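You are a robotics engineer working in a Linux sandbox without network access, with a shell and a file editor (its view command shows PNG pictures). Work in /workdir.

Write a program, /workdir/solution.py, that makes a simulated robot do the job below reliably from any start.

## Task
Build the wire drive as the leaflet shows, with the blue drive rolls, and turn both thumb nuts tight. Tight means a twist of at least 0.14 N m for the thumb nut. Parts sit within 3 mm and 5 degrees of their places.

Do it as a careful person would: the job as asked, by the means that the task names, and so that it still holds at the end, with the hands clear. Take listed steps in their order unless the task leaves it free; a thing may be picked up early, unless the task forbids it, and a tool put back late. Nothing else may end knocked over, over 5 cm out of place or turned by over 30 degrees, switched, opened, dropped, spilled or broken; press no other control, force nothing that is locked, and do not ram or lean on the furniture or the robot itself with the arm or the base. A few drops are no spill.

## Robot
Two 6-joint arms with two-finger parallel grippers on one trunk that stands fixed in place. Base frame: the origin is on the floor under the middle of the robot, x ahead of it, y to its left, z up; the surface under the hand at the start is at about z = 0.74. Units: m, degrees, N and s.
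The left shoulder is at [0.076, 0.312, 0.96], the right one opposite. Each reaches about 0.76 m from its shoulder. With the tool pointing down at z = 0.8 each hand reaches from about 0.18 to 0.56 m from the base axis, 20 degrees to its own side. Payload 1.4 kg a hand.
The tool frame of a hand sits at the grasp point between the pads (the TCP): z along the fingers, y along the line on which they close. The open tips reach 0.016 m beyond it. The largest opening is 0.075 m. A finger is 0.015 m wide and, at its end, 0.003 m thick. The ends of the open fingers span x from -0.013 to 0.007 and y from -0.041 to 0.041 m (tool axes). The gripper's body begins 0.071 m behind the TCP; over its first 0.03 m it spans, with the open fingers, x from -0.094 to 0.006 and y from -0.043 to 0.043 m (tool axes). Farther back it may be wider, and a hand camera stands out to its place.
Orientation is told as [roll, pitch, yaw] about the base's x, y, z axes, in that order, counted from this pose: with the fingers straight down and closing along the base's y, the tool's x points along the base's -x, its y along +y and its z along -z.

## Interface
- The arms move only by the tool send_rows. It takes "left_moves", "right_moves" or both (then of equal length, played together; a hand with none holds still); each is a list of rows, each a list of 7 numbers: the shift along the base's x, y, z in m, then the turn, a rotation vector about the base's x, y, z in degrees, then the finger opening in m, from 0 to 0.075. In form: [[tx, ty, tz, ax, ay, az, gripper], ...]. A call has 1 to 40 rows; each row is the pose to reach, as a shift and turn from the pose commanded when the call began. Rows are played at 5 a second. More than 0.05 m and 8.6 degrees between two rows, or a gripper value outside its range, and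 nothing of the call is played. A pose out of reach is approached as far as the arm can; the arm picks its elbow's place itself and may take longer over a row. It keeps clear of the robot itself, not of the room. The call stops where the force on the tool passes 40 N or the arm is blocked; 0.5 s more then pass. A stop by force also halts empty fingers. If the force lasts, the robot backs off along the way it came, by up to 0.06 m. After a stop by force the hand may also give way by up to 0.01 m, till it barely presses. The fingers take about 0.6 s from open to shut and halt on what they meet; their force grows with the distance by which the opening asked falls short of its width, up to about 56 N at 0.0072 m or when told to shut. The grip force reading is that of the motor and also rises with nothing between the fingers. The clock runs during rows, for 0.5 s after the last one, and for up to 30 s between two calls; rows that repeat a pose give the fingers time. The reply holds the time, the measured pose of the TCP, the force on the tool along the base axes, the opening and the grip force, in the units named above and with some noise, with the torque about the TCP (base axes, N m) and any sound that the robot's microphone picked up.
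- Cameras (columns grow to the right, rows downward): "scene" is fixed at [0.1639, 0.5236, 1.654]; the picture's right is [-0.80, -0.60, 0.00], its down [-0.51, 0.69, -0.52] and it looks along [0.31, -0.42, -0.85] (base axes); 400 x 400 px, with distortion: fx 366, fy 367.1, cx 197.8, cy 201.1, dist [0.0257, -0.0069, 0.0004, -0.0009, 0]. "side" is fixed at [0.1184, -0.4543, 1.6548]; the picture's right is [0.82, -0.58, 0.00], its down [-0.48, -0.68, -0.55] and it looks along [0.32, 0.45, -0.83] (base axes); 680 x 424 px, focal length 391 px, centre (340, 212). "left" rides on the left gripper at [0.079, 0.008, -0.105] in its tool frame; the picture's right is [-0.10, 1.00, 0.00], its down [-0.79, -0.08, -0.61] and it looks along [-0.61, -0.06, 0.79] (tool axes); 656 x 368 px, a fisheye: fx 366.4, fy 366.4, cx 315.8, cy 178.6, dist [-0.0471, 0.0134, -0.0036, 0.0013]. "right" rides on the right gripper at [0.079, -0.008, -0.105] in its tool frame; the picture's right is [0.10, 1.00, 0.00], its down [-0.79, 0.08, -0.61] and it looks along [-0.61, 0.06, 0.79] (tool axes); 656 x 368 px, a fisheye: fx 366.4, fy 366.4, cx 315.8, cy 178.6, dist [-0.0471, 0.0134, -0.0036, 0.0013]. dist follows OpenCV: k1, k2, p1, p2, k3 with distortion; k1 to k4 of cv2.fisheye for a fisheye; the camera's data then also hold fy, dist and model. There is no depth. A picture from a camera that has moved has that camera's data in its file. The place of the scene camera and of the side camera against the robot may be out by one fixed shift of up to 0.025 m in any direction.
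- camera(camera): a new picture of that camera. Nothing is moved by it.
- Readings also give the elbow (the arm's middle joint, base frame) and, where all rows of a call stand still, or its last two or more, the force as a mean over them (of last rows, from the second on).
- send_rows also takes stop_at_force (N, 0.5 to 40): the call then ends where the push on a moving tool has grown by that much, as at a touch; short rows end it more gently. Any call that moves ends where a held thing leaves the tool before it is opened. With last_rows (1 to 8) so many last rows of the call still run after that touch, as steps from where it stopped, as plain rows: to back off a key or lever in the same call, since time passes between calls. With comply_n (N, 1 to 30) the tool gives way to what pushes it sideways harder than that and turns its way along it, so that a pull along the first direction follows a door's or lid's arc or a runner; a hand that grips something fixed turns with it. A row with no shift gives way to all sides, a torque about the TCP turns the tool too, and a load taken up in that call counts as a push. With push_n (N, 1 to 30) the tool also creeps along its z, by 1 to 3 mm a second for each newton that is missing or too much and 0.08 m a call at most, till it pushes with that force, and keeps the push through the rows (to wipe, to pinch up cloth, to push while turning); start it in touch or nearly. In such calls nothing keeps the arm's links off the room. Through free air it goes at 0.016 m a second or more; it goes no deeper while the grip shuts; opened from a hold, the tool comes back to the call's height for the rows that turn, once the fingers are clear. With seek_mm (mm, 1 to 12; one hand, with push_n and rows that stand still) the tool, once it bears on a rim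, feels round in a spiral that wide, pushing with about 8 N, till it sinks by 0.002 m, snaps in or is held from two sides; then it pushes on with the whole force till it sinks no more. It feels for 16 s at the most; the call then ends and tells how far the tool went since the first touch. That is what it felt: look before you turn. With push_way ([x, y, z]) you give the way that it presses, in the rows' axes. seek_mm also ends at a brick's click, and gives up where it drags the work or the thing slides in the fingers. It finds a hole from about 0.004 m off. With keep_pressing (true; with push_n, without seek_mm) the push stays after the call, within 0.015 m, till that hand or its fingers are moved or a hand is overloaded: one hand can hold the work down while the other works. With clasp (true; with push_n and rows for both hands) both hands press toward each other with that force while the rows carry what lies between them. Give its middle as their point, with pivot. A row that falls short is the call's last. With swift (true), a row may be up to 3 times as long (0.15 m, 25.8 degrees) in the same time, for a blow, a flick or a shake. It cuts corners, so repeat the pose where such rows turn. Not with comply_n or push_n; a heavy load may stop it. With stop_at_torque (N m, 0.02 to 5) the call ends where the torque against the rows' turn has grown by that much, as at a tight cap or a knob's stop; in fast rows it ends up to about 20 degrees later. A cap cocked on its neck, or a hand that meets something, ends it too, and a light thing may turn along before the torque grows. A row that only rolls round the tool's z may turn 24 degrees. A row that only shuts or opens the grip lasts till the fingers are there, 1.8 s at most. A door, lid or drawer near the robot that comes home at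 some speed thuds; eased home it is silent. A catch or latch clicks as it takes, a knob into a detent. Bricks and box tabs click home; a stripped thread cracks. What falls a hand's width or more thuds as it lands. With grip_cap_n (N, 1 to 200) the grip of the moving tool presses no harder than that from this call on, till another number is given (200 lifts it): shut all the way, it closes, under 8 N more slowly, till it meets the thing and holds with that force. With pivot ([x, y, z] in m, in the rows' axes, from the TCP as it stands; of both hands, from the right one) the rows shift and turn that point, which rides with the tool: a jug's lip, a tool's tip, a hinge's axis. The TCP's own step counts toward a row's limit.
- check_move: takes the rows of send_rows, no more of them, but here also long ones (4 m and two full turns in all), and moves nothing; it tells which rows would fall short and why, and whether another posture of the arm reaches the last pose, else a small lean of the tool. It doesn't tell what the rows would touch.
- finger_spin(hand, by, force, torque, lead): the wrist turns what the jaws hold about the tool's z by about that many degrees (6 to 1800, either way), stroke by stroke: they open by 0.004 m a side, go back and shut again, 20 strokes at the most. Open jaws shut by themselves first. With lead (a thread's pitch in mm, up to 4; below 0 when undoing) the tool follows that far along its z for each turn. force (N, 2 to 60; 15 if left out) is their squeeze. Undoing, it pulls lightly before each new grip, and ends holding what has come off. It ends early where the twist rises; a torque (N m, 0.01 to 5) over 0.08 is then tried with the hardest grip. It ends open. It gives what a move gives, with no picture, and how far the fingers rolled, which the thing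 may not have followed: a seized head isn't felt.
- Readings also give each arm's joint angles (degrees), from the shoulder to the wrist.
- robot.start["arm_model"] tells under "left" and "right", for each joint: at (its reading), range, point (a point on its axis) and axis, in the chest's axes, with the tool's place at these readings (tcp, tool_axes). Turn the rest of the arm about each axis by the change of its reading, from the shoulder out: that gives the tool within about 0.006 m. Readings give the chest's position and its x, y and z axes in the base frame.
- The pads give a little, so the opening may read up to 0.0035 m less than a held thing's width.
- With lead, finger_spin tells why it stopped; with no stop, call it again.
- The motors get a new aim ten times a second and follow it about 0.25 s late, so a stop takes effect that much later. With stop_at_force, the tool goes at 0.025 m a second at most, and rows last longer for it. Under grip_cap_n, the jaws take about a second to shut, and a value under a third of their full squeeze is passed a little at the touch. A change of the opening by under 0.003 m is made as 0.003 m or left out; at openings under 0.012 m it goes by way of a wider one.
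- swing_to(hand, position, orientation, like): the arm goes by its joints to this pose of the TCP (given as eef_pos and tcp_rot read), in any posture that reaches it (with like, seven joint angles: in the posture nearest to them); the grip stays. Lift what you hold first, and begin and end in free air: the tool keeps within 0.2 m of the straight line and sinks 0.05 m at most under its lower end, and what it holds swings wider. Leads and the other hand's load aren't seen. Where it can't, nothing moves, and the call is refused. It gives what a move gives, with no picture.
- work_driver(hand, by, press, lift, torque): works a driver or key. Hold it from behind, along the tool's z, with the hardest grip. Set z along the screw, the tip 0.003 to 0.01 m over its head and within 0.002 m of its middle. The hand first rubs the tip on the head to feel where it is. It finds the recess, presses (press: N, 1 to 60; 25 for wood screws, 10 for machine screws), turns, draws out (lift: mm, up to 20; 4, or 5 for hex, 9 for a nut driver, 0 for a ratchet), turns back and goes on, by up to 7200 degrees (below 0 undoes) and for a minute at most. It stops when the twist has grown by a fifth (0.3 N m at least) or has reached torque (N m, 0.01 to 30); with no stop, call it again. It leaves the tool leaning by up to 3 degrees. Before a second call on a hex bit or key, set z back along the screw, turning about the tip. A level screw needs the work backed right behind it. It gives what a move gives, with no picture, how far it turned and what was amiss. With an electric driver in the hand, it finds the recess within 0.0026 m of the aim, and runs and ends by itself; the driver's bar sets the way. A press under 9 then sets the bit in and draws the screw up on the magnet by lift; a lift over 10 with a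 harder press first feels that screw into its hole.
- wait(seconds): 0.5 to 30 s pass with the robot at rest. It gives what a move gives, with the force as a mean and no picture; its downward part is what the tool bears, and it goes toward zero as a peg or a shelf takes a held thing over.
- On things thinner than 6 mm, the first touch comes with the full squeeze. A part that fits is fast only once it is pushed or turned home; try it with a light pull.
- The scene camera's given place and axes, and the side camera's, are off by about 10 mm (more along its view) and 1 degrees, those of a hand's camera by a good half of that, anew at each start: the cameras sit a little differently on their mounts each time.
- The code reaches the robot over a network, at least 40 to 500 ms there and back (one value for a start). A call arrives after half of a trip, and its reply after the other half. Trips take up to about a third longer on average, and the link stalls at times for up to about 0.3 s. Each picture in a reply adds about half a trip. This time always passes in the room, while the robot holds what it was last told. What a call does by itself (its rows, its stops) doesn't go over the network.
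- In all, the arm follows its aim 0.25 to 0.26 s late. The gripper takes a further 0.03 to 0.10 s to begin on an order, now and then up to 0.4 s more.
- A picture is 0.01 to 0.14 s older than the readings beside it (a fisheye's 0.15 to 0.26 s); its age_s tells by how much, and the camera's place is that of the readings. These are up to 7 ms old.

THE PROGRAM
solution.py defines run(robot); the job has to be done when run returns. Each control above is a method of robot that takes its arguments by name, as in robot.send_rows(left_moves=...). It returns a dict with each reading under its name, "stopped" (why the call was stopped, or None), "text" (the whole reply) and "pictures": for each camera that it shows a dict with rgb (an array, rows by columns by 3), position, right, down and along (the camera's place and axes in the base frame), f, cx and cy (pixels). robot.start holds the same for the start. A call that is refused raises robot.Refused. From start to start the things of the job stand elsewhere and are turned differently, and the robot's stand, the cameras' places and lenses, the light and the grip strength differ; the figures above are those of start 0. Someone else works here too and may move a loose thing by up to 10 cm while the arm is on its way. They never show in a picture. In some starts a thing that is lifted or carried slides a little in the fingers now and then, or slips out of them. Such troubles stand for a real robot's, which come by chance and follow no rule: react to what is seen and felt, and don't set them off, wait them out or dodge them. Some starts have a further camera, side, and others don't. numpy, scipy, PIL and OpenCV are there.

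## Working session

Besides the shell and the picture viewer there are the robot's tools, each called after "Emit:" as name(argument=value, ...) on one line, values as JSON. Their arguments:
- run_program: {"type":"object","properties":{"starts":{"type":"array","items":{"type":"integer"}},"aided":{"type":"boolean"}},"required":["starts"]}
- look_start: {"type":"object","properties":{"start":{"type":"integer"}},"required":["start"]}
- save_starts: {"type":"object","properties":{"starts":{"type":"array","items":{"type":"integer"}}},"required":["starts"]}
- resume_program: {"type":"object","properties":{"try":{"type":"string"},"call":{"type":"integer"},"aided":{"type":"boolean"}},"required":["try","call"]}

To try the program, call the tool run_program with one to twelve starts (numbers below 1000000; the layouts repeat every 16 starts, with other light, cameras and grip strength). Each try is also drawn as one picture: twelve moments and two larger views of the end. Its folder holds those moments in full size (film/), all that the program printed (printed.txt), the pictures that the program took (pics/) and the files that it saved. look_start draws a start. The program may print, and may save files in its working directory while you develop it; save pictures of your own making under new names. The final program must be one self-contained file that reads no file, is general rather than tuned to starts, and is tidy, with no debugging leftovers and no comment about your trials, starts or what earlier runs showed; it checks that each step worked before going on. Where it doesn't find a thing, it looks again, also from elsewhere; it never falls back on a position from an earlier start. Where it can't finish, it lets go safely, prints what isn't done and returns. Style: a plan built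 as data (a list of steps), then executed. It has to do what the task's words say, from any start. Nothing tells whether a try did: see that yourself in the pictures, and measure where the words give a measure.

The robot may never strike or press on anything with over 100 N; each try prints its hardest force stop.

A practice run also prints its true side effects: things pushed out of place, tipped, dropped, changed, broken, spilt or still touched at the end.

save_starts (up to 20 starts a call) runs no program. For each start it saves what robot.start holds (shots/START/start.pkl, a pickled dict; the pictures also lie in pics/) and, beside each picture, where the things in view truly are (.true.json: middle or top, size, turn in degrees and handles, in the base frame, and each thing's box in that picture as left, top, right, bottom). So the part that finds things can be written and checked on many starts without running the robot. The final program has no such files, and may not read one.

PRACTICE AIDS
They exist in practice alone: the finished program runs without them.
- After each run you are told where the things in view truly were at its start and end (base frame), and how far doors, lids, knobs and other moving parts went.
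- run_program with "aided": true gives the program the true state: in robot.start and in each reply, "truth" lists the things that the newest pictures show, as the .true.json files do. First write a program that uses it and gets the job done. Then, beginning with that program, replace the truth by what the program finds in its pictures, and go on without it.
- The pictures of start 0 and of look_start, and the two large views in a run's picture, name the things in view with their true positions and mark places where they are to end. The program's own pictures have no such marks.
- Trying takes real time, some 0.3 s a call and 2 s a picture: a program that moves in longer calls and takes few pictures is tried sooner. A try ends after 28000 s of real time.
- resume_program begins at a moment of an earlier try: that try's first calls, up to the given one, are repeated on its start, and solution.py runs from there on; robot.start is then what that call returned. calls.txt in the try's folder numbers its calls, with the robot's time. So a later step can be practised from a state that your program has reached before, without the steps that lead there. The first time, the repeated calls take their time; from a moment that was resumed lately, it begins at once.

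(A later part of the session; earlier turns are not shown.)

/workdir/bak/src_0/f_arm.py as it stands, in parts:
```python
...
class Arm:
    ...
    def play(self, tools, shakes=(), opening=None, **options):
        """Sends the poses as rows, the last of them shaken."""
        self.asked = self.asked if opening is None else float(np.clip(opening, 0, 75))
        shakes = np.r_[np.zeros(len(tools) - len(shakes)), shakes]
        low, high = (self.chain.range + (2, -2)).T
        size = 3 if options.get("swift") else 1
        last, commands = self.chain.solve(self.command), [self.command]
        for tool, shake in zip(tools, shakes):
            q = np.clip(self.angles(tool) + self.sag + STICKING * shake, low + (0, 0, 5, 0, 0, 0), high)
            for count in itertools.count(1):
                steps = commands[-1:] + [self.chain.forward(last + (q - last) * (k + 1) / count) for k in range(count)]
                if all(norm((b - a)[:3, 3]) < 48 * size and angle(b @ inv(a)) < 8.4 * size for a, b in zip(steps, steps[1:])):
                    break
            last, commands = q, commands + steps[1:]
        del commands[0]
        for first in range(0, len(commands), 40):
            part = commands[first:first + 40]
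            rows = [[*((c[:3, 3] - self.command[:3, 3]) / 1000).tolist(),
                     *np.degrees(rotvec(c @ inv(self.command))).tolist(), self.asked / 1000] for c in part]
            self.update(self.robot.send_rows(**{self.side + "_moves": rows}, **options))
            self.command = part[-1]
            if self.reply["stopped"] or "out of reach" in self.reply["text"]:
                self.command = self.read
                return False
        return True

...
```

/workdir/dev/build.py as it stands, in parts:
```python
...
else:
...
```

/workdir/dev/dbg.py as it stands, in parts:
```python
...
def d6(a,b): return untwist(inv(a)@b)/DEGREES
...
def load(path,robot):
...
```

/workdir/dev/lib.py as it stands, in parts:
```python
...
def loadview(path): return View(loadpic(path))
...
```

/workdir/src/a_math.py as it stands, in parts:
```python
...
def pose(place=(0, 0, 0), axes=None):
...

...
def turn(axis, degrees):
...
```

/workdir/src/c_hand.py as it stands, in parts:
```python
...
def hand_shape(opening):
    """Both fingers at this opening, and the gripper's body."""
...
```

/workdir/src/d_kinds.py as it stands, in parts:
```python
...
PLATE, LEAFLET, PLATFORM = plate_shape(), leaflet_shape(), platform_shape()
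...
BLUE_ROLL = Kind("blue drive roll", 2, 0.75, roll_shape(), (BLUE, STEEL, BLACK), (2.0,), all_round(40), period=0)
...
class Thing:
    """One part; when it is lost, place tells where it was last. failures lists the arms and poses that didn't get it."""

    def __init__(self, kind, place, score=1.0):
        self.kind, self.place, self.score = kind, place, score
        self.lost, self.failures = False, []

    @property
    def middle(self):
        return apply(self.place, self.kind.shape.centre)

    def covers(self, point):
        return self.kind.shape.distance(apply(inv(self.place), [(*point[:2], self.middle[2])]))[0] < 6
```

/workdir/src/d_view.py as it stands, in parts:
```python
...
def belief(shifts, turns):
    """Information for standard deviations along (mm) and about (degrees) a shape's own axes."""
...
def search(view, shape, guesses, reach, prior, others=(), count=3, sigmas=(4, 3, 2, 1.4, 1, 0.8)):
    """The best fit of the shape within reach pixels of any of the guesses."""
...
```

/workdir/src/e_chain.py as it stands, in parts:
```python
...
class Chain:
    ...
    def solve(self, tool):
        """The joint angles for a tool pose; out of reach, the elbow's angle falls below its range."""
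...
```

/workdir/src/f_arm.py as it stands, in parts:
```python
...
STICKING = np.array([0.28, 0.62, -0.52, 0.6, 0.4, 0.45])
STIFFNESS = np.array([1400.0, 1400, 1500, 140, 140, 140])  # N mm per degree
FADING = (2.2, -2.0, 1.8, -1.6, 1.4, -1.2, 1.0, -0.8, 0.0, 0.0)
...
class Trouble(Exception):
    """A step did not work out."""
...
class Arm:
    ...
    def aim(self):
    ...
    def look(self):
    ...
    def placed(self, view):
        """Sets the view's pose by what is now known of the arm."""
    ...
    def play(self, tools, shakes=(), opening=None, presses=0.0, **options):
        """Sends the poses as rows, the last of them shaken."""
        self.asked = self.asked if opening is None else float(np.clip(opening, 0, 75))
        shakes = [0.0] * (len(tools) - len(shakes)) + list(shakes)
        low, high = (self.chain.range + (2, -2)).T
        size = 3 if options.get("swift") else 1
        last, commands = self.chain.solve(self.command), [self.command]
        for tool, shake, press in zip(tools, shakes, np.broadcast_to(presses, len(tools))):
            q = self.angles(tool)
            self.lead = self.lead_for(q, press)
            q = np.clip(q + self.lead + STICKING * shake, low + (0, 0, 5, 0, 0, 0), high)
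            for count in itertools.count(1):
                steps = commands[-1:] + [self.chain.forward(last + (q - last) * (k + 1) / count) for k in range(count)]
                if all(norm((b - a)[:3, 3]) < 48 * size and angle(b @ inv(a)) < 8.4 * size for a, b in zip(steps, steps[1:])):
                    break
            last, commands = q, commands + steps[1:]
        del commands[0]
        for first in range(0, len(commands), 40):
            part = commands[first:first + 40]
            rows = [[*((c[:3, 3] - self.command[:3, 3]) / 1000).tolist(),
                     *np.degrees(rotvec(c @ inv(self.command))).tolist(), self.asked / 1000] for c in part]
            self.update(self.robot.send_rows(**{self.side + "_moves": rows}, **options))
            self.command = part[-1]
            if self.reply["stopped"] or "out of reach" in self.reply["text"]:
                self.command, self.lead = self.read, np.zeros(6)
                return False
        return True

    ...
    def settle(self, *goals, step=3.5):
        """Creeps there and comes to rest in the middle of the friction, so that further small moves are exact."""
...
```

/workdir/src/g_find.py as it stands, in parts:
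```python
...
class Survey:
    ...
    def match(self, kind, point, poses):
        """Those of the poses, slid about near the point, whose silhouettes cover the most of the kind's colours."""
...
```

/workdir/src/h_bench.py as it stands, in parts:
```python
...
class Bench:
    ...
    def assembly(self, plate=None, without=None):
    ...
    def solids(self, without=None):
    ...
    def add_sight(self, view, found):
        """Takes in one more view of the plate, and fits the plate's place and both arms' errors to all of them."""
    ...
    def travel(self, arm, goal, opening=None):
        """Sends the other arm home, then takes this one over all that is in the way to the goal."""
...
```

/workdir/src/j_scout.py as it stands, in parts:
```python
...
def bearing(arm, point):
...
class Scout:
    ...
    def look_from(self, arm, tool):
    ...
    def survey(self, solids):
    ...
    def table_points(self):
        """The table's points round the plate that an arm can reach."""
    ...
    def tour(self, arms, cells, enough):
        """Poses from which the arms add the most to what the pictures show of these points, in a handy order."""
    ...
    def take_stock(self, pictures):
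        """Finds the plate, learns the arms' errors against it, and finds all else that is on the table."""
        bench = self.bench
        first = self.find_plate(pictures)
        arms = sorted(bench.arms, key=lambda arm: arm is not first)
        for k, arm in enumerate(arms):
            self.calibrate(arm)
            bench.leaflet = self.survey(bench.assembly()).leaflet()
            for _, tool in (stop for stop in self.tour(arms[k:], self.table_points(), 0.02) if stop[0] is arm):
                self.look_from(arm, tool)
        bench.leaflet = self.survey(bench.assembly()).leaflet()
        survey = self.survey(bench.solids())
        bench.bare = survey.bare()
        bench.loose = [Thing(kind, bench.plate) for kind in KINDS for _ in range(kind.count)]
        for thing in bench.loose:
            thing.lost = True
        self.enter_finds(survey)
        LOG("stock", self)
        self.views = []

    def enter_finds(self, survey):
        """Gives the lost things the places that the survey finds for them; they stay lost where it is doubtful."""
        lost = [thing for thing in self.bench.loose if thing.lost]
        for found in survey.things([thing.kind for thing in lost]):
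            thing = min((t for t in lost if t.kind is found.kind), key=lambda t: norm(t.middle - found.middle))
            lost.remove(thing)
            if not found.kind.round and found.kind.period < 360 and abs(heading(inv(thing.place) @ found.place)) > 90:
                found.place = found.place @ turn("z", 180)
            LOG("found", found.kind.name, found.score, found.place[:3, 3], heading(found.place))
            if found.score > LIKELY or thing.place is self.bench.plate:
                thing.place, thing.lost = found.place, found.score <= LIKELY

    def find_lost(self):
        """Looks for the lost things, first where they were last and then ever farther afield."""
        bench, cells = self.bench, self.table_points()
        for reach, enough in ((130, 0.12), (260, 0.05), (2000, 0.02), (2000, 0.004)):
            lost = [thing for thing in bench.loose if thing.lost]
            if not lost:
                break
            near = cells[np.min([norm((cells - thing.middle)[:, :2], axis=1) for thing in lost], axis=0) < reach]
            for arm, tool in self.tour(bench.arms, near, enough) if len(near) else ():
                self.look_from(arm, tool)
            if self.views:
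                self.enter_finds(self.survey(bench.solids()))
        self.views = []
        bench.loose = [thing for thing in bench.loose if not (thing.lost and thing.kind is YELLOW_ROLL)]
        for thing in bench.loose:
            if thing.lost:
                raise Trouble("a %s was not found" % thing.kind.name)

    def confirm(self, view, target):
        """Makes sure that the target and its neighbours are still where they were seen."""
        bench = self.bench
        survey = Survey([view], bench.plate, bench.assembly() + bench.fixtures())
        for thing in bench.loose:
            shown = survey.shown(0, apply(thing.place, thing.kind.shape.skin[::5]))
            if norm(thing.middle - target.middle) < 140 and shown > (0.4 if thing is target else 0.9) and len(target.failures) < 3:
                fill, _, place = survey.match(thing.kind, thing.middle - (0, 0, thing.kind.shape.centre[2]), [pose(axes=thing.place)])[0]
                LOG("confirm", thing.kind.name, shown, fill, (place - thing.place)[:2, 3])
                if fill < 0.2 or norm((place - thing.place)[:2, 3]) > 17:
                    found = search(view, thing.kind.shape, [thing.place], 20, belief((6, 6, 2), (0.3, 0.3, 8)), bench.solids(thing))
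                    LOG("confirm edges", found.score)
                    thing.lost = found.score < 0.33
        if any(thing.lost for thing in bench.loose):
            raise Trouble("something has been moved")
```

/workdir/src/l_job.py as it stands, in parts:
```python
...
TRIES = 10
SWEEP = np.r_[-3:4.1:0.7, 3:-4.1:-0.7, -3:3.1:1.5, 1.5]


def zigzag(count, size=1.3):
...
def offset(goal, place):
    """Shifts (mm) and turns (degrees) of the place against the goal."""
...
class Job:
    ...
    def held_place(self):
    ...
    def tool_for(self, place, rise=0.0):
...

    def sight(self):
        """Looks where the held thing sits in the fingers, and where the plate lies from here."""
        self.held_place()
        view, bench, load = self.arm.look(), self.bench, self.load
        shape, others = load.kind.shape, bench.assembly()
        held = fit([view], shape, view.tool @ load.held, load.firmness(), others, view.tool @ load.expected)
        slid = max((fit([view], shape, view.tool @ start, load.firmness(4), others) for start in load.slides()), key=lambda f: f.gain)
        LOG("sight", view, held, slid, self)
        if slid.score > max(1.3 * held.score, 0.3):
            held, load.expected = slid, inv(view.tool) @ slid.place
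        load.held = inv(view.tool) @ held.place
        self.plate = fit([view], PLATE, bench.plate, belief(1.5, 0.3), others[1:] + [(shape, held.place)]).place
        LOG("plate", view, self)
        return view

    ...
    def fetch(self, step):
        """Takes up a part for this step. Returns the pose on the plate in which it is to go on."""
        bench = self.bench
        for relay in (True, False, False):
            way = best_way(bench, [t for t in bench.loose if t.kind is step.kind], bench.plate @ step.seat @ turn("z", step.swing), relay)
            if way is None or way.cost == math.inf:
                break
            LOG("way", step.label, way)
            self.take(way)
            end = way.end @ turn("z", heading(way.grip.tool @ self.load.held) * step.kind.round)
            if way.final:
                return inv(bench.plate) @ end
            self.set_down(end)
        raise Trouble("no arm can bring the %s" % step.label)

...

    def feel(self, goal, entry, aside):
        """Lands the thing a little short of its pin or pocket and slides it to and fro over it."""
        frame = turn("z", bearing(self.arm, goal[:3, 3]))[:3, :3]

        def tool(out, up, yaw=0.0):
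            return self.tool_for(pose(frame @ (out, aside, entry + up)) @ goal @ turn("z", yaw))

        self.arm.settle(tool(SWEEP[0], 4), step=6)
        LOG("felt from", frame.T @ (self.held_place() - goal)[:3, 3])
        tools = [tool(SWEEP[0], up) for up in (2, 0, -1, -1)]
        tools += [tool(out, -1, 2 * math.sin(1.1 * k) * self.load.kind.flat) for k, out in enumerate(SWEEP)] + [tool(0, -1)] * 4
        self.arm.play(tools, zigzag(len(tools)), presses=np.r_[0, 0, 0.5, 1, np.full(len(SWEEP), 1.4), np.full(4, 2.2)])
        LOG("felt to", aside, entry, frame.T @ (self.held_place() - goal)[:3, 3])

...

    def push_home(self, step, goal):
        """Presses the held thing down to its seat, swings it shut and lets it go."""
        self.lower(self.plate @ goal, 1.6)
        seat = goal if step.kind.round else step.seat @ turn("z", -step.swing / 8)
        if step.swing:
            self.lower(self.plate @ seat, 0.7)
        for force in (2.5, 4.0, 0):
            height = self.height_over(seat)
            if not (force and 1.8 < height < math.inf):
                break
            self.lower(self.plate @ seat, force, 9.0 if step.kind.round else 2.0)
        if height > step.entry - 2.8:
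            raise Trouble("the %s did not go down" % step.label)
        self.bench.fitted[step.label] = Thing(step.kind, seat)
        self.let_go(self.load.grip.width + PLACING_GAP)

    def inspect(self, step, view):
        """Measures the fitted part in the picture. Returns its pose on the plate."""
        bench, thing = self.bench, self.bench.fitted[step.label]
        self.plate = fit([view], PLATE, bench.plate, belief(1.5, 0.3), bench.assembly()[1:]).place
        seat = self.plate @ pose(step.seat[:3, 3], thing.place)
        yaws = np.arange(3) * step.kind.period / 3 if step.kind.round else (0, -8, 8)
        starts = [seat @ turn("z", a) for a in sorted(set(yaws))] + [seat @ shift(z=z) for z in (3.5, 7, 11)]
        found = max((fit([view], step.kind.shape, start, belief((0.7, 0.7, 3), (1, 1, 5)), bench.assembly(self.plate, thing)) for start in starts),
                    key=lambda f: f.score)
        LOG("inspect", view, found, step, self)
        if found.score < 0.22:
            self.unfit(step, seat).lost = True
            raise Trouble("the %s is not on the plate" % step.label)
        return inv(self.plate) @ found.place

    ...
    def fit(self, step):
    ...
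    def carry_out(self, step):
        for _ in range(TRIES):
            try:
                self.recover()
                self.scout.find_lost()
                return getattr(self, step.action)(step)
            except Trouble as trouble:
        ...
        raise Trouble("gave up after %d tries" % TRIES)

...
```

Emit:
resume_program(try="033_start54", call=303)

```text
start 54: the program ran to its end; ended at 938 s after 55 calls; force stops 0; side effects: wd guide is still touched; picture: runs/038_start54/film.png
truly, at the start (base frame, m): small gear middle [0.56, 0.218, 0.749], turned -121.0 degrees; large gear middle [0.413, 0.184, 0.75], turned -90.0 degrees; drive roll middle [0.387, -0.036, 0.746], turned -83.0 degrees; left-hand pressure arm middle [0.641, 0.409, 0.761], turned -95.0 degrees; tensioner middle [0.549, -0.066, 0.752], turned -59.0 degrees; large gear middle [0.366, 0.33, 0.75], turned -99.0 degrees; drive roll middle [0.563, -0.305, 0.746], turned -102.0 degrees; right-hand pressure arm middle [0.637, 0.155, 0.761], turned -64.0 degrees; tensioner middle [0.629, -0.21, 0.752], turned -69.0 degrees; middle wire guide middle [0.506, 0.238, 0.757], turned -92.0 degrees; inlet guide middle [0.506, 0.181, 0.757], turned -68.0 degrees; thumb nut middle [0.524, -0.242, 0.747], turned -69.0 degrees; thumb nut middle [0.401, -0.165, 0.747], turned -111.0 degrees; drive roll middle [0.463, -0.215, 0.746], turned -90.0 degrees
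truly, at the end (base frame, m): small gear middle [0.469, 0.05, 0.799], turned -171.0 degrees; large gear middle [0.483, 0.081, 0.8], turned -123.0 degrees; drive roll middle [0.483, 0.082, 0.804], turned 33.0 degrees; left-hand pressure arm middle [0.641, 0.409, 0.761], turned -95.0 degrees; tensioner middle [0.549, -0.066, 0.752], turned -59.0 degrees; large gear middle [0.483, 0.019, 0.8], turned -149.0 degrees; drive roll middle [0.483, 0.02, 0.804], turned 123.0 degrees; right-hand pressure arm middle [0.637, 0.155, 0.761], turned -64.0 degrees; tensioner middle [0.629, -0.21, 0.752], turned -69.0 degrees; middle wire guide middle [0.519, 0.05, 0.807], turned -90.0 degrees; inlet guide middle [0.506, 0.181, 0.757], turned -68.0 degrees; thumb nut middle [0.483, 0.019, 0.818], turned -43.0 degrees; thumb nut middle [0.483, 0.081, 0.818], turned -56.0 degrees; drive roll middle [0.538, -0.14, 0.746], turned -90.0 degrees; leaflet middle [0.807, 0.014, 0.873], turned -95.0 degrees; drive roll middle [0.463, -0.215, 0.746], turned -90.0 degrees
```

```bash
cd /workdir; cut -c1-260 runs/038_start54/out.txt | tail -10
```

```text
[310 757s] sight 0.47 [-0.74 -0.33  0.03 -0.33 -0.56  0.01] slid 0.50 plate [ 2.72 -1.29 -0.15] 
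q [ 26.37  57.76  52.89  57.3   69.5  -61.93]
now [ 0.76 -1.01 13.68]>[0.25 0.66 5.28] [ 1.06  0.38 10.37]>[-2.25  0.99  5.7 ] [ 0.57 -0.21 14.18]>[-2.26 -0.84  5.51]
lat- [0.82 1.18 6.48]>[-1.15  1.83  5.69] [ 0.1   0.04 14.98]>[-2.66  0.06  5.62] [ 0.11 -0.25  8.98]>[-3.6   0.4   5.64]
pitch- [-0.13  1.    7.68]>[0.32 0.3  5.67] [ 0.62 -0.28 10.98]>[0.08 0.72 5.58] [-0.48  0.2   9.37]>[-2.77  0.45  5.53]
elbow- [-0.28  0.04 10.19]>[1.5  0.01 5.57] [ 0.14 -0.13 10.09]>[ 0.78 -0.75  5.96] [-1.43 -0.22  9.72]>[-0.73  1.02  5.89]
both- [ 0.32  0.7  10.69]>[-1.58  0.31  6.31] [-1.49  0.46  8.71]>[-1.5   0.86  5.81] [-0.03  1.32  9.68]>[-2.89  1.23  5.8 ]
mod [-0.25 -0.34  8.3 ]>[-2.12 -0.47  5.7 ] [ 0.16  0.77 11.79]>[-3.53  1.55  5.31] [ 0.37 -0.65 12.28]>[-1.68  0.9   5.5 ]
mod3 [-1.47 -1.84  7.4 ]>[-0.72  1.36  5.76] [ 0.56 -0.38 10.39]>[-0.98  1.3   5.78] [-0.21 -0.33  9.79]>[-0.42  1.31  5.69]
none [0.6  0.17 9.19]>[-1.44  0.66  5.81] [-0.1   0.42 10.19]>[-1.87 -0.02  5.71] [ 0.14 -0.01  9.78]>[-1.28 -0.14  5.7 ]
```

```bash
cd /workdir && cat > dev/t_s.py <<'EOF'
import re,glob,sys,numpy as np
np.set_printoptions(precision=2,suppress=True,linewidth=200)
for f in sorted(sum((glob.glob(f'/workdir/runs/{p}*/out.txt') for p in sys.argv[1:]),[])):
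  for side in('left','right'):
    M=np.array([[float(x) for x in re.findall(r'-?\d+\.?\d*',l.split(side)[1])] for l in open(f) if 'settled '+side in l])
    if len(M)>5:
        M=M[np.abs(M[:,:6]).max(1)<1.0];T=M[:,:6]+M[:,6:12]
        print(f.split('/')[-2],side,len(M),'total mean',T.mean(0),'sd',T.std(0),'miss sd',M[:,:6].std(0),'lag1',np.array([np.corrcoef(T[1:,k],T[:-1,k])[0,1] for k in range(6)]))
EOF
python3 dev/t_s.py 031 032 033; grep settled runs/033_start54/out.txt | sed -n 40,75p | cut -c1-130
```

```text
033_start54 left 54 total mean [-0.03 -0.29  0.17 -0.04 -0.07 -0.19] sd [0.07 0.36 0.41 0.26 0.11 0.21] miss sd [0.07 0.28 0.3  0.25 0.1  0.13] lag1 [0.06 0.7  0.56 0.28 0.2  0.68]
033_start54 right 16 total mean [ 0.07 -0.07 -0.27  0.72 -0.05  0.16] sd [0.1  0.25 0.32 0.48 0.33 0.11] miss sd [0.11 0.27 0.3  0.33 0.34 0.12] lag1 [0.16 0.46 0.36 0.68 0.28 0.07]
033_start61 left 55 total mean [ 0.01 -0.12 -0.03  0.12 -0.1  -0.58] sd [0.08 0.27 0.32 0.31 0.14 0.43] miss sd [0.08 0.28 0.31 0.32 0.13 0.2 ] lag1 [0.08 0.3  0.34 0.15 0.27 0.88]
033_start61 right 25 total mean [ 0.05  0.1  -0.15  0.32 -0.11  0.11] sd [0.15 0.31 0.26 0.39 0.1  0.16] miss sd [0.14 0.32 0.27 0.42 0.11 0.18] lag1 [ 0.43  0.35  0.27 -0.03  0.14 -0.05]
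[333 825s] settled left [-0.02 -0.14  0.31 -0.04  0.07  0.12] [-0.02 -0.81  0.37 -0.14 -0.04 -0.28] 63.44
[336 837s] settled left [ 0.05  0.43 -0.4  -0.12 -0.15 -0.09] [-0.03 -0.86  0.48 -0.16 -0.02 -0.24] 62.51
[338 840s] settled left [-0.15 -0.02  0.31 -0.19 -0.01 -0.03] [-0.02 -0.71  0.34 -0.2  -0.07 -0.27] 63.85
[341 852s] settled left [ 0.06  0.08 -0.06 -0.08 -0.09 -0.08] [-0.07 -0.72  0.45 -0.27 -0.07 -0.28] 62.21
[343 855s] settled left [ 0.04 -0.02 -0.06  0.27 -0.12 -0.19] [-0.05 -0.69  0.43 -0.29 -0.11 -0.31] 64.41
[354 881s] settled left [ 0.02  0.53 -0.03  0.02  0.02 -0.03] [-0.03 -0.7   0.4  -0.2  -0.15 -0.38] 81.85
[356 885s] settled left [-0.01  0.49 -0.17  0.14 -0.11 -0.11] [-0.02 -0.52  0.39 -0.19 -0.15 -0.39] 82.37
[361 895s] settled left [-0.03  0.11  0.01 -0.08  0.01 -0.03] [-0.03 -0.35  0.33 -0.14 -0.18 -0.43] 67.58
[363 899s] settled left [-0.06 -0.23  0.63 -0.04  0.04 -0.08] [-0.04 -0.31  0.34 -0.17 -0.18 -0.44] 68.43
[374 928s] settled left [-0.08  0.25 -0.78  0.62  0.04  0.02] [-0.06 -0.39  0.51 -0.18 -0.16 -0.46] 48.91
[376 932s] settled left [-0.    0.17  0.28 -0.37  0.06  0.23] [-0.09 -0.31  0.34 -0.01 -0.15 -0.46] 46.76
[378 936s] settled left [ 0.04 -0.09  0.08  0.12 -0.08  0.15] [-0.09 -0.25  0.43 -0.14 -0.13 -0.38] 47.46
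[383 947s] settled left [ 0.05 -0.17 -0.07 -0.05  0.16  0.14] [-0.08 -0.28  0.46 -0.1  -0.16 -0.32] 75.42
[385 952s] settled left [-0.03 -0.2  -0.16  0.01  0.06 -0.01] [-0.06 -0.34  0.44 -0.12 -0.1  -0.27] 77.40
[397 986s] settled left [ 0.02 -0.46  2.89 -1.8  -0.25 -0.12] [-0.07 -0.41  0.38 -0.11 -0.08 -0.28] 27.50
[399 993s] settled left [ 0.11  0.16  0.17 -0.21 -0.05 -0.26] [-0.07 -0.41  0.38 -0.11 -0.08 -0.28] 33.28
[401 996s] settled left [ 0.01 -1.05  2.09 -1.01 -0.11 -0.05] [-0.03 -0.35  0.44 -0.18 -0.1  -0.37] 31.34
[403 1000s] settled left [ 0.08  0.25  0.06 -0.11  0.05  0.07] [-0.03 -0.35  0.44 -0.18 -0.1  -0.37] 33.77
[405 1004s] settled left [-0.07 -0.38  0.82 -0.36 -0.14 -0.03] [-0.   -0.27  0.46 -0.22 -0.08 -0.34] 33.02
[409 1015s] settled left [-0.1  -0.3  -0.16  0.52  0.2   0.06] [-0.03 -0.4   0.64 -0.35 -0.13 -0.35] 46.94
[411 1019s] settled left [-0.07 -0.22 -0.18  0.03 -0.01  0.02] [-0.06 -0.5   0.58 -0.18 -0.06 -0.33] 50.17
[426 1069s] settled right [-0.13  0.19 -0.23  0.79 -0.1  -0.24] [ 0.12 -0.21 -0.3   0.52  0.2   0.21] 67.86
[428 1073s] settled right [ 0.01 -0.04  0.36  0.32 -0.03 -0.08] [ 0.08 -0.14 -0.38  0.69  0.17  0.13] 67.67
[433 1084s] settled right [-0.17  0.09  0.19 -0.29 -0.86  0.03] [ 0.08 -0.16 -0.25  0.8   0.16  0.1 ] 107.63
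[441 1111s] settled left [ 0.15  0.62 -0.26  0.01  0.04 -0.08] [-0.09 -0.58  0.52 -0.16 -0.07 -0.33] 79.48
[443 1115s] settled left [ 0.14  0.38  0.03 -0.15  0.27  0.02] [-0.03 -0.4   0.43 -0.16 -0.05 -0.36] 79.40
[448 1127s] settled left [-0.06  0.48 -0.03  0.02  0.09 -0.01] [ 0.02 -0.27  0.44 -0.22  0.05 -0.35] 79.88
[450 1131s] settled left [-0.04  0.09 -0.65  0.53  0.08  0.06] [-0.01 -0.11  0.43 -0.21  0.08 -0.35] 81.77
[462 1168s] settled right [ 0.02  0.58 -0.69  0.24 -0.49 -0.06] [ 0.02 -0.13 -0.19  0.7  -0.02  0.11] 46.95
[467 1180s] settled right [ 0.14  0.4  -0.16  0.19 -0.08  0.14] [ 0.03  0.05 -0.36  0.79 -0.19  0.09] 92.78
[474 1200s] settled right [ 0.28 -0.11 -0.13  0.12  0.65  0.2 ] [ 0.07  0.19 -0.42  0.85 -0.22  0.14] 113.19
[479 1211s] settled right [-0.12 -0.14 -0.27  0.39 -0.4  -0.2 ] [ 0.17  0.15 -0.46  0.9  -0.04  0.21] 59.90
[481 1216s] settled right [-0.13 -0.55  0.51  0.26 -0.35  0.16] [ 0.13  0.1  -0.55  1.03 -0.18  0.14] 61.07
```

```bash
cd /workdir && cat dev/t_c6.py | head -30; cat > dev/t_loc.py <<'EOF'
from dbg import *
import re
run=sys.argv[1];side=sys.argv[2:] or ['left','right']
D={int(m[2]):int(m[1]) for m in (re.match(r'\[(\d+) .*DONE (\d+)',l) for l in open(f'/workdir/runs/{run}/out.txt')) if m}
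st=None
for f in sorted(glob.glob(f'/workdir/runs/{run}/s*_sight.jpg')+glob.glob(f'/workdir/runs/{run}/s*_check.jpg')):
    n=int(f.split('/')[-1][1:].split('_')[0]);k=max([k for k in D if D[k]<n],default=None)
    if k is None or n%3: continue
    J=load(f'/workdir/runs/{run}/ck_{k}.pkl',None)
    for arm in J.bench.arms:
        p=f'/workdir/runs/{run}/pics/{n:03d}_{arm.side}'
        if arm.side in side and os.path.exists(p+'.png'):
            v=loadview(p);v0=loadview(f'/workdir/runs/{run}/pics/000_{arm.side}')
            nominal=arm.lens.frame if False else None
            read=v.given@inv(inv(START_T[arm.side])@v0.given) if False else None
            v.arm=arm;v.angles=arm.chain.solve(v.given@inv(arm.lens_given)) if hasattr(arm,'lens_given') else None
EOF
cat runs/033_start61/pics/031_right.json; grep -n "def\|^[A-Z]" dev/t_way.py | head -20; head -5 runs/033_start61/calls.txt
```

```text
import sys;sys.path.insert(0,'dev')
import dbg
from t_plan import *
run,side=sys.argv[1:3];s=int(run.split('start')[1])
J=dbg.load(f'runs/{run}/ck_0.pkl',None)
B=J.bench;a=B.arms[side=='right'];P=plate_of(s);out=[]
for f in sorted(glob.glob(f'runs/{run}/pics/*_{side}.json'),key=lambda f:int(f.split('/')[-1].split('_')[0]))[:int(sys.argv[3])]:
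    v=loadview(f[:-5]);read=v.given@inv(a.lens.given)@dbg.L.read_pose(startpkl(s%16),side) if 0 else None
    if not out and 'G' not in globals():
        G=np.eye(4);g=a.lens.given
        # nominal mount from the first picture: lens.frame holds it
        G=a.lens.frame
    read=v.given@inv(G);q=a.chain.solve(read);v.tool=a.true(q,a.errors);v.frame=v.tool@a.mount
    r=search(v,PLATE,[B.plate],70,belief(10,3),count=4)
    r=fit([v],PLATE,r.place,belief(10,3))
    if r.score>0.33 and r.length>700:
        T=P@inv(r.place)@v.tool;d=a.chain.solve(T)-q
        out.append((q,T,r.information));print(f.split('/')[-1][:4],'%.2f %4.0f'%(r.score,r.length),q.round(),'tilt %3.0f'%(180-q[1:4].sum()),'dq',d.round(1),'pitch %.1f'%d[1:4].sum(),'dxyz',(T-read)[:3,3].round(1))
pickle.dump(out,open(f'v/cal_{s}_{side}.pkl','wb'))
{"position": [0.5384, -0.2032, 0.9464], "right": [-0.9844, -0.1682, 0.0522], "down": [-0.0189, 0.3954, 0.9184], "along": [-0.1751, 0.903, -0.3924], "f": 366.4, "cx": 315.8, "cy": 178.6, "fy": 366.4, "dist": [-0.0471, 0.0134, -0.0036, 0.0013], "model": "fisheye", "age_s": 0.215}2:def leaflet_of(s):
8:def things_of(s):
11:        for t in truth_of(k): out.setdefault(tuple(t.place[:2,3].round()),t)
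16:def bench_of(s):
1 4.0 s send_rows
2 4.0 s camera
3 7.3 s send_rows
4 7.3 s camera
5 11.7 s send_rows
```

```bash
cd /workdir && cat > dev/t_loc.py <<'EOF'
from dbg import *
import re
run=sys.argv[1];every=int(sys.argv[2]);side=sys.argv[3:] or ['left','right']
D={int(m[2]):int(m[1]) for m in (re.match(r'\[(\d+) .*DONE (\d+)',l) for l in open(f'/workdir/runs/{run}/out.txt')) if m}
fs=sorted(glob.glob(f'/workdir/runs/{run}/s*_sight.jpg')+glob.glob(f'/workdir/runs/{run}/s*_check.jpg'))
for f in fs[::every]:
    n=int(f.split('/')[-1][1:].split('_')[0]);k=max([k for k in D if D[k]<n],default=None)
    if k is None: continue
    J=load(f'/workdir/runs/{run}/ck_{k}.pkl',None);B=J.bench
    for a in B.arms:
        p=f'/workdir/runs/{run}/pics/{n:03d}_{a.side}'
        if a.side in side and os.path.exists(p+'.png'):
            v=loadview(p);v.arm=a;v.angles=a.chain.solve(v.given@inv(a.lens.frame));v.hand=hand_shape(round(PLAN[k+1].kind.widths[0]));a.placed(v)
            o=B.assembly()[1:];t=time.time()
            r=fit([v],PLATE,B.plate,belief(1.5,0.3),o);w=search(v,PLATE,[B.plate],50,belief(10,3),o)
            print(n,a.side,PLAN[k+1].label[:14].ljust(14),'%.2f %4.0f'%(r.score,r.length),d6(B.plate,r.place).round(1),'%.2f %4.0f'%(w.score,w.length),d6(B.plate,w.place).round(1),'%.1f'%(time.time()-t))
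EOF
python3 dev/t_loc.py 033_start54 4; python3 dev/t_loc.py 033_start61 3 right
```

```text
129 left right blue rol 0.58 1801 [ 0.2 -0.2  0.1  0.1  0.2 -0.1] 0.58 1801 [ 0.2 -0.2  0.1  0.2  0.2 -0.1] 0.4
161 right left thumb nut 0.53 1523 [-1.6 -0.9  0.2 -0.1  0.   0.1] 0.54 1526 [-1.6 -0.9  0.2 -0.1  0.   0.1] 0.4
454 left left tensioner 0.45  924 [ 2.2  2.9  0.4 -0.1 -0.1  0. ] 0.46  927 [ 2.4  3.   0.7 -0.3 -0.3  0.2] 0.4
480 right right tensione 0.57  397 [-0.6  1.3  1.1 -0.1 -0.   0.1] 0.59  396 [-3.   2.5  1.4 -0.6  0.2 -0.1] 0.3
247 right left thumb nut 0.32 1791 [ 2.7 -1.7  1.6  0.1 -0.4  0. ] 0.52 1751 [ 2.2  4.4  0.6 -0.2 -0.1  0.2] 0.4
371 right right thumb nu 0.37  746 [-3.  -2.9  1.9  0.   0.6 -0.2] 0.40  759 [-4.3 -2.7  2.6  0.8  1.2  0. ] 0.4
```

```bash
cd /workdir && ls runs/033_start54/pics | grep png | tr '\n' ' ' | cut -c1-1200; echo; grep -c camera runs/033_start54/calls.txt; grep camera runs/033_start54/calls.txt | head -30 | cut -d' ' -f1 | tr '\n' ' '
```

```text
000_left.png 000_right.png 000_scene.png 000_side.png 004_left.png 006_left.png 009_left.png 011_left.png 014_left.png 016_left.png 019_left.png 021_left.png 024_left.png 026_left.png 029_left.png 033_right.png 035_right.png 038_right.png 040_right.png 043_right.png 045_right.png 048_right.png 050_right.png 053_right.png 057_left.png 060_left.png 062_left.png 066_left.png 068_left.png 073_left.png 075_left.png 080_left.png 083_left.png 085_left.png 088_left.png 091_left.png 094_left.png 098_left.png 100_left.png 105_left.png 107_left.png 110_left.png 113_left.png 116_left.png 120_left.png 122_left.png 126_left.png 129_left.png 131_left.png 133_left.png 137_left.png 139_left.png 143_left.png 145_left.png 149_left.png 153_right.png 155_right.png 159_right.png 161_right.png 165_right.png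 167_right.png 171_right.png 175_left.png 177_left.png 179_left.png 183_left.png 185_left.png 190_left.png 195_left.png 258_left.png 261_right.png 263_right.png 265_right.png 268_right.png 271_right.png 273_right.png 277_right.png 284_left.png 349_left.png 351_left.png 354_left.png 357_left.png 359_left.png 362_left.png 364_left.png 367_left.png 370_left.png 373_left.png 375_left.png 378_left.png 380_l

144
3 5 7 9 11 13 15 17 19 21 23 26 28 30 32 34 36 38 40 42 45 47 49 52 54 57 59 63 65 67 
```

```bash
cd /workdir && python3 - <<'EOF'
s=open('dev/t_loc.py').read()
s=s.replace("for f in fs[::every]:","PIC=pics_of(run)\nfor f in fs[::every]:").replace("p=f'/workdir/runs/{run}/pics/{n:03d}_{a.side}'","p=PIC[n]").replace("os.path.exists(p+'.png')","p.endswith(a.side)")
open('dev/t_loc.py','w').write(s)
open('dev/dbg.py','a').write('''def pics_of(run):
    """call number -> picture path without ending"""
    calls=[int(l.split()[0]) for l in open(f'/workdir/runs/{run}/calls.txt') if 'camera' in l]
    ps=sorted((p[:-4] for p in glob.glob(f'/workdir/runs/{run}/pics/*.png') if '/000_' not in p),key=lambda p:int(p.split('/')[-1].split('_')[0]))
    return dict(zip(calls[len(calls)-len(ps):],ps))
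''')
EOF
python3 dev/t_loc.py 033_start54 3; python3 dev/t_loc.py 033_start61 3 right
```

```text
74 left left large gea 0.49 2045 [ 0.9  1.3 -0.3  0.4  0.   0.2] 0.49 2042 [ 0.9  1.3 -0.3  0.5  0.   0.2] 0.5
83 left left large gea 0.53 2116 [0.8 1.3 0.3 0.4 0.1 0.1] 0.52 2115 [0.9 1.3 0.2 0.5 0.1 0.2] 0.4
95 left right large ge 0.46 1868 [ 0.8  0.8 -0.2  0.3  0.1  0.1] 0.45 1869 [ 0.8  0.8 -0.2  0.5  0.1  0.2] 0.4
110 left left blue roll 0.48 1834 [ 0.4  1.3 -0.7  0.3 -0.   0.2] 0.48 1825 [ 0.4  1.3 -0.8  0.4 -0.   0.2] 0.4
117 left left blue roll 0.53 2170 [ 1.2  0.9 -0.6  0.4  0.1  0.1] 0.53 2155 [ 1.2  0.9 -0.7  0.6  0.2  0.1] 0.4
131 right right blue rol 0.51 1708 [-1.6 -0.9  0.2 -0.1  0.1  0.1] 0.51 1710 [-1.6 -0.9  0.2 -0.1  0.1  0.1] 0.4
140 right right blue rol 0.55 1842 [-1.2 -0.3  0.8 -0.1  0.1 -0. ] 0.55 1852 [-1.3 -0.3  0.8 -0.2  0.1 -0. ] 0.4
156 left left thumb nut 0.50 1823 [-0.   1.7  0.9  0.  -0.   0.2] 0.50 1823 [-0.   1.7  0.9  0.  -0.   0.3] 0.4
230 right right thumb nu 0.57 1699 [-2.4 -1.4 -0.  -0.2  0.1  0.3] 0.57 1699 [-2.4 -1.4 -0.  -0.2  0.1  0.3] 0.4
242 left right thumb nu 0.56 1496 [ 2.  -0.2 -0.6  0.   0.2 -0. ] 0.56 1498 [ 2.  -0.2 -0.6  0.   0.3  0. ] 0.4
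312 left middle guide   0.50 1370 [ 1.5  0.4  0.1  0.2  0.  -0. ] 0.50 1370 [ 1.5  0.4  0.1  0.2 -0.  -0. ] 0.4
320 left middle guide   0.48 1318 [ 1.3  0.4 -0.2  0.2  0.1  0. ] 0.47 1315 [ 1.3  0.4 -0.2  0.2  0.1  0. ] 0.4
327 left middle guide   0.51 1322 [ 0.6  0.8 -0.   0.2 -0.   0.1] 0.51 1322 [ 0.6  0.8 -0.   0.2 -0.   0.1] 0.4
335 left middle guide   0.49 1327 [ 1.7  0.5 -0.1  0.1  0.   0. ] 0.49 1327 [ 1.8  0.5 -0.1  0.2  0.   0.1] 0.4
342 left middle guide   0.49 1369 [ 1.3  0.9  0.4  0.2 -0.1  0. ] 0.49 1369 [ 1.3  0.9  0.4  0.2 -0.1  0. ] 0.4
351 left middle guide   0.48 1233 [ 0.8  1.   0.5  0.2 -0.   0.1] 0.48 1237 [ 0.8  0.9  0.5  0.2 -0.   0.1] 0.4
365 left inlet guide    0.57 1954 [ 1.3  0.6 -0.4  0.1 -0.   0.1] 0.57 1954 [ 1.4  0.6 -0.4  0.1 -0.   0.1] 0.5
382 left left pressure  0.37 1205 [ 0.9  1.6  1.   0.1 -0.   0.1] 0.37 1210 [1.  1.6 1.  0.2 0.1 0.2] 0.3
390 left left pressure  0.26 1003 [ 0.7  1.8  0.3 -0.1  0.1  0.2] 0.27 1006 [ 1.   1.8  0.4 -0.1  0.3  0.6] 0.4
410 left right pressure 0.18  807 [ 2.  -0.1  0.8 -0.2  0.1  0.3] 0.20  787 [ 2.5 -1.2 -0.6 -0.8 -1.1  1.3] 0.3
418 left right pressure 0.28  933 [ 0.8  0.6  0.5 -0.1  0.   0.1] 0.28  933 [ 0.7  0.5  0.7 -0.3  0.1  0.2] 0.4
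447 left left tensioner 0.46  614 [-1.1  2.4 -0.7  0.1 -0.1  0.1] 0.46  617 [-1.2  2.7 -1.   0.2 -0.4 -0. ] 0.4
454 left left tensioner 0.44  414 [ 0.5  1.8 -0.7 -0.1  0.1  0. ] 0.45  420 [ 0.5  1.7 -0.6 -0.3  0.3  0.1] 0.4
478 right right tensione 0.56  839 [ 0.6  2.1  0.3 -0.   0.1 -0.1] 0.56  840 [ 0.6  2.5  0.2 -0.   0.2 -0.2] 0.4
485 right right tensione 0.53 1248 [-0.4  1.7  0.3 -0.1  0.1  0. ] 0.52 1255 [-0.5  2.   0.5  1.1  0.3  0.1] 0.5
172 right right blue rol 0.08 1544 [ 0.4  0.5 -0.2 -0.   0.1  0.1] 0.47 1949 [-1.5  9.3  5.1 -0.2  0.8  0.2] 0.4
180 right right blue rol 0.08 1675 [ 0.   0.1 -0.4  0.3  0.2 -0. ] 0.47 2051 [-1.   9.1  4.9 -0.1  0.9  0.2] 0.4
187 right right blue rol 0.07 1697 [ 0.3 -0.3  0.5  0.   0.1 -0.2] 0.48 1975 [-2.4  9.   4.9 -0.   0.9  0.3] 0.4
195 right right blue rol 0.10 1688 [-0.4  0.5 -0.5 -0.   0.3 -0.8] 0.47 2051 [-2.1  8.6  4.5 -0.2  0.7  0.3] 0.4
202 right right blue rol 0.07 1566 [ 0.4 -0.7 -0.4  0.2  0.1  0. ] 0.48 1960 [-2.  10.3  5.3 -0.   0.8  0.2] 0.4
247 right left thumb nut 0.13 1279 [-0.2  0.1  2.9  0.   0.5  0.1] 0.48 1564 [-1.   7.9  2.7 -0.2  0.4  0.3] 0.4
335 right right thumb nu 0.21 1822 [-1.6  2.  -0.8 -0.2  0.2 -0.2] 0.51 2083 [-2.9  3.4  3.4 -0.5  0.1 -0.1] 0.4
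343 right right thumb nu 0.13 1976 [-0.4 -0.1  1.2  0.   0.4 -0.3] 0.52 2156 [-1.6  5.4  3.6 -0.2  0.5  0.5] 0.5
353 right right thumb nu 0.21 1839 [-1.4  1.7 -0.6 -0.4  0.3 -0.2] 0.50 2071 [-2.5  3.5  3.2 -0.5  0.1 -0.1] 0.4
361 right right thumb nu 0.14 1790 [-0.8  1.2 -0.2 -0.1  0.2 -0.2] 0.52 2046 [-3.9  5.8  4.3 -0.1  0.9  0.6] 0.5
371 right right thumb nu 0.20 1828 [-1.9  1.2 -0.5 -0.2  0.2 -0.2] 0.50 2079 [-2.8  2.9  3.3 -0.5  0.2 -0. ] 0.4
667 right right tensione 0.30  823 [-3.8  1.  -0.5 -0.2  0.   0.1] 0.56  994 [-4.1  4.2  4.2 -0.6  0.6  0.1] 0.4
674 right right tensione 0.13 1046 [-0.9  0.7  0.4  0.3 -0.  -0.1] 0.47 1125 [-4.8  3.7  4.3 -0.5  0.6  0.3] 0.5
682 right right tensione 0.12 1047 [-0.6 -0.1 -0.2  0.2 -0.  -0.1] 0.48 1106 [-4.5  2.7  3.7 -0.6  0.5  0.3] 0.4
689 right right tensione 0.12 1078 [-0.  -0.2  1.1  0.3  0.1 -0. ] 0.47 1115 [-5.1  3.   4.3 -0.5  0.6  0.3] 0.4
697 right right tensione 0.12 1015 [-0.6 -0.7  1.   0.1 -0.  -0.1] 0.47 1164 [-4.6  3.5  4.1  1.2  0.7  0.4] 0.4
703 right right tensione 0.16 1003 [-0.8  1.4  0.2  0.1  0.3 -0.3] 0.47 1229 [-4.   5.1  4.1  4.4  1.   0.1] 0.5
```

```bash
cd /workdir && cp -r src bak/src_1 && python3 - <<'EOF'
import re
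def sub(path,a,b):
    s=open(path).read();assert s.count(a)==1,(path,a,s.count(a));open(path,'w').write(s.replace(a,b))
J='src/l_job.py'
sub('src/f_arm.py',"140, 140, 140])","165, 165, 165])")
sub('src/f_arm.py',"shakes = [0.0] * (len(tools) - len(shakes)) + list(shakes)","shakes = np.r_[np.zeros(len(tools) - len(shakes)), shakes]")
sub(J,"SWEEP = np.r_[-3:4.1:0.7, 3:-4.1:-0.7, -3:3.1:1.5, 1.5]\n",
"""# The search for a pin or pocket, outward and sideways: to and fro, once round, and back to the middle.
SWEEP = [(out, 0) for out in np.r_[-3:4.1:0.7, 3:-2.1:-1]]
SWEEP += [(-2.5 * math.cos(a), 2.5 * math.sin(a)) for a in np.arange(13) * 0.6] + [(0, 1.2)] + [(0, 0)] * 5
""")
sub(J,'''        view, bench, load = self.arm.look(), self.bench, self.load
        shape, others = load.kind.shape, bench.assembly()
''','''        view, load, shape = self.arm.look(), self.load, self.load.kind.shape
        self.locate(view, [(shape, view.tool @ load.held)])
        others = self.bench.assembly(self.plate)
''')
sub(J,'''        self.plate = fit([view], PLATE, bench.plate, belief(1.5, 0.3), others[1:] + [(shape, held.place)]).place
''','')
sub(J,'''    def sight(self):
''','''    def locate(self, view, covers=()):
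        """Takes the plate's place from the picture. If that is far from the one expected, the arm's errors are fitted anew."""
        bench = self.bench
        others = bench.assembly()[1:] + list(covers)
        found = fit([view], PLATE, bench.plate, belief(1.5, 0.3), others)
        self.plate = found.place
        if found.score < 0.42:
            wider = search(view, PLATE, [bench.plate], 60, belief(10, 2), others)
            LOG("locate", found.score, wider.score, wider.length, offset(bench.plate, wider.place))
            if wider.score > max(1.3 * found.score, 0.33) and wider.length > 300:
                seen = inv(view.frame) @ wider.place
                bench.add_sight(view, wider)
                self.plate = view.arm.placed(view).frame @ seen

    def sight(self):
''')
sub(J,'''        self.plate = fit([view], PLATE, bench.plate, belief(1.5, 0.3), bench.assembly()[1:]).place
''','''        self.locate(view)
''')
s=open(J).read()
a=s.index("    def feel(self");b=s.index("    def push_home")
s=s[:a]+'''    def feel(self, goal, entry, aim):
        """Lands the thing near its pin or pocket and slides it about, pressing ever harder. Returns where it ends."""
        frame, flat = turn("z", bearing(self.arm, goal[:3, 3]))[:3, :3], self.load.kind.flat

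        def tool(spot, up, k=0):
            wiggle = np.radians([1.5 * math.sin(0.85 * k), 1.5 * math.sin(0.6 * k), 2.5 * math.sin(1.3 * k)]) * flat
            return self.tool_for(pose(frame @ (*(aim + spot), entry + up)) @ goal @ pose(axes=rot(wiggle)))

        self.arm.settle(tool(SWEEP[0], 4), step=6)
        LOG("felt from", frame.T @ (self.held_place() - goal)[:3, 3])
        tools = [tool(SWEEP[0], up) for up in (2, 0, -1)] + [tool(spot, -1, k * any(spot)) for k, spot in enumerate(SWEEP)]
        presses = np.interp(range(len(tools)), (1, 3, 19, 33), (0, 1, 1.1, 4.5 if flat else 2.2))
        self.arm.play(tools, zigzag(len(tools)), presses=presses)
        LOG("felt to", aim[1], entry, frame.T @ (self.held_place() - goal)[:3, 3])
        return (frame.T @ (self.held_place() - goal)[:3, 3])[:2]

    def landings(self, step, goal):
        """Lands the held thing on its pin or pocket again and again, aiming against the way it drifts."""
        bench, clear = self.bench, max(step.entry, STUD_TOP - goal[2, 3] if step.kind is BLUE_ROLL else 0)
        bench.travel(self.arm, self.tool_for(bench.plate @ goal, clear + 16))
        self.sight()
        drift = np.zeros(2)
        for aside in (0, 0, 0, -1, 1, 0, -2, 2):
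            self.arm.settle(self.tool_for(self.plate @ goal, clear + 8), step=6)
            self.sight()
            end = self.feel(self.plate @ goal, step.entry, (0, aside) - drift)
            drift = np.clip(drift + 0.4 * (end - (0, aside)), -2.5, 2.5)
            yield

'''+s[b:]
open(J,'w').write(s)
sub(J,"self.scout.find_lost()","self.scout.find_lost(step.kind if step.label not in self.bench.fitted else None)")
sub(J,"[t for t in bench.loose if t.kind is step.kind]","[t for t in bench.loose if t.kind is step.kind and not t.lost]")
S='src/j_scout.py'
s=open(S).read()
a=s.index("    def find_lost");b=s.index("    def confirm")
s=s[:a]+'''    def find_lost(self, needed):
        """Looks for the lost things, first where they were last, and farther afield if no part of the needed kind is at hand."""
        bench, cells = self.bench, self.table_points()
        for k, (reach, enough) in enumerate(((130, 0.12), (260, 0.05), (2000, 0.02), (2000, 0.004))):
            short = needed is not None and all(thing.lost for thing in bench.loose if thing.kind is needed)
            lost = [thing for thing in bench.loose if thing.lost and (thing.searches < 2 or short and thing.kind is needed)]
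            if not lost:
                break
            near = cells[np.min([norm((cells - thing.middle)[:, :2], axis=1) for thing in lost], axis=0) < reach]
            for arm, tool in self.tour(bench.arms, near, enough) if len(near) else ():
                self.look_from(arm, tool)
            for thing in lost:
                thing.searches += 1
            if self.views:
                self.enter_finds(self.survey(bench.solids()))
        self.views = []
        if needed is not None and all(thing.lost for thing in bench.loose if thing.kind is needed):
            raise Trouble("no %s was found" % needed.name)

'''+s[b:]
s=s.replace("for k, (reach, enough) in enumerate(((130, 0.12), (260, 0.05), (2000, 0.02), (2000, 0.004))):","for reach, enough in ((130, 0.12), (260, 0.05), (2000, 0.02), (2000, 0.004)):")
s=s.replace('''                thing.place, thing.lost = found.place, found.score <= LIKELY
''','''                thing.place, thing.lost = found.place, found.score <= LIKELY
                thing.searches *= thing.lost
''')
s=s.replace('''        for thing in bench.loose:
            shown = survey''','''        known = [thing for thing in bench.loose if not thing.lost]
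        for thing in known:
            shown = survey''').replace('''        if any(thing.lost for thing in bench.loose):
            raise Trouble("something''','''        if any(thing.lost for thing in known):
            raise Trouble("something''')
open(S,'w').write(s)
sub('src/d_kinds.py',"self.lost, self.failures = False, []","self.lost, self.searches, self.failures = False, 0, []")
sub('src/d_kinds.py','"""One part; when it is lost, place tells where it was last. failures lists the arms and poses that didn\'t get it."""',
'"""One part. When it is lost, place tells where it was last and searches how often it has been looked for since.\n\n    failures lists the arms and poses that didn\'t get it.\n    """')
EOF
python3 dev/build.py to /tmp/f.py && python3 -m pyflakes /tmp/f.py 2>&1 | head; python3 dev/build.py dev
```

```text
python3.13: No module named pyflakes
```

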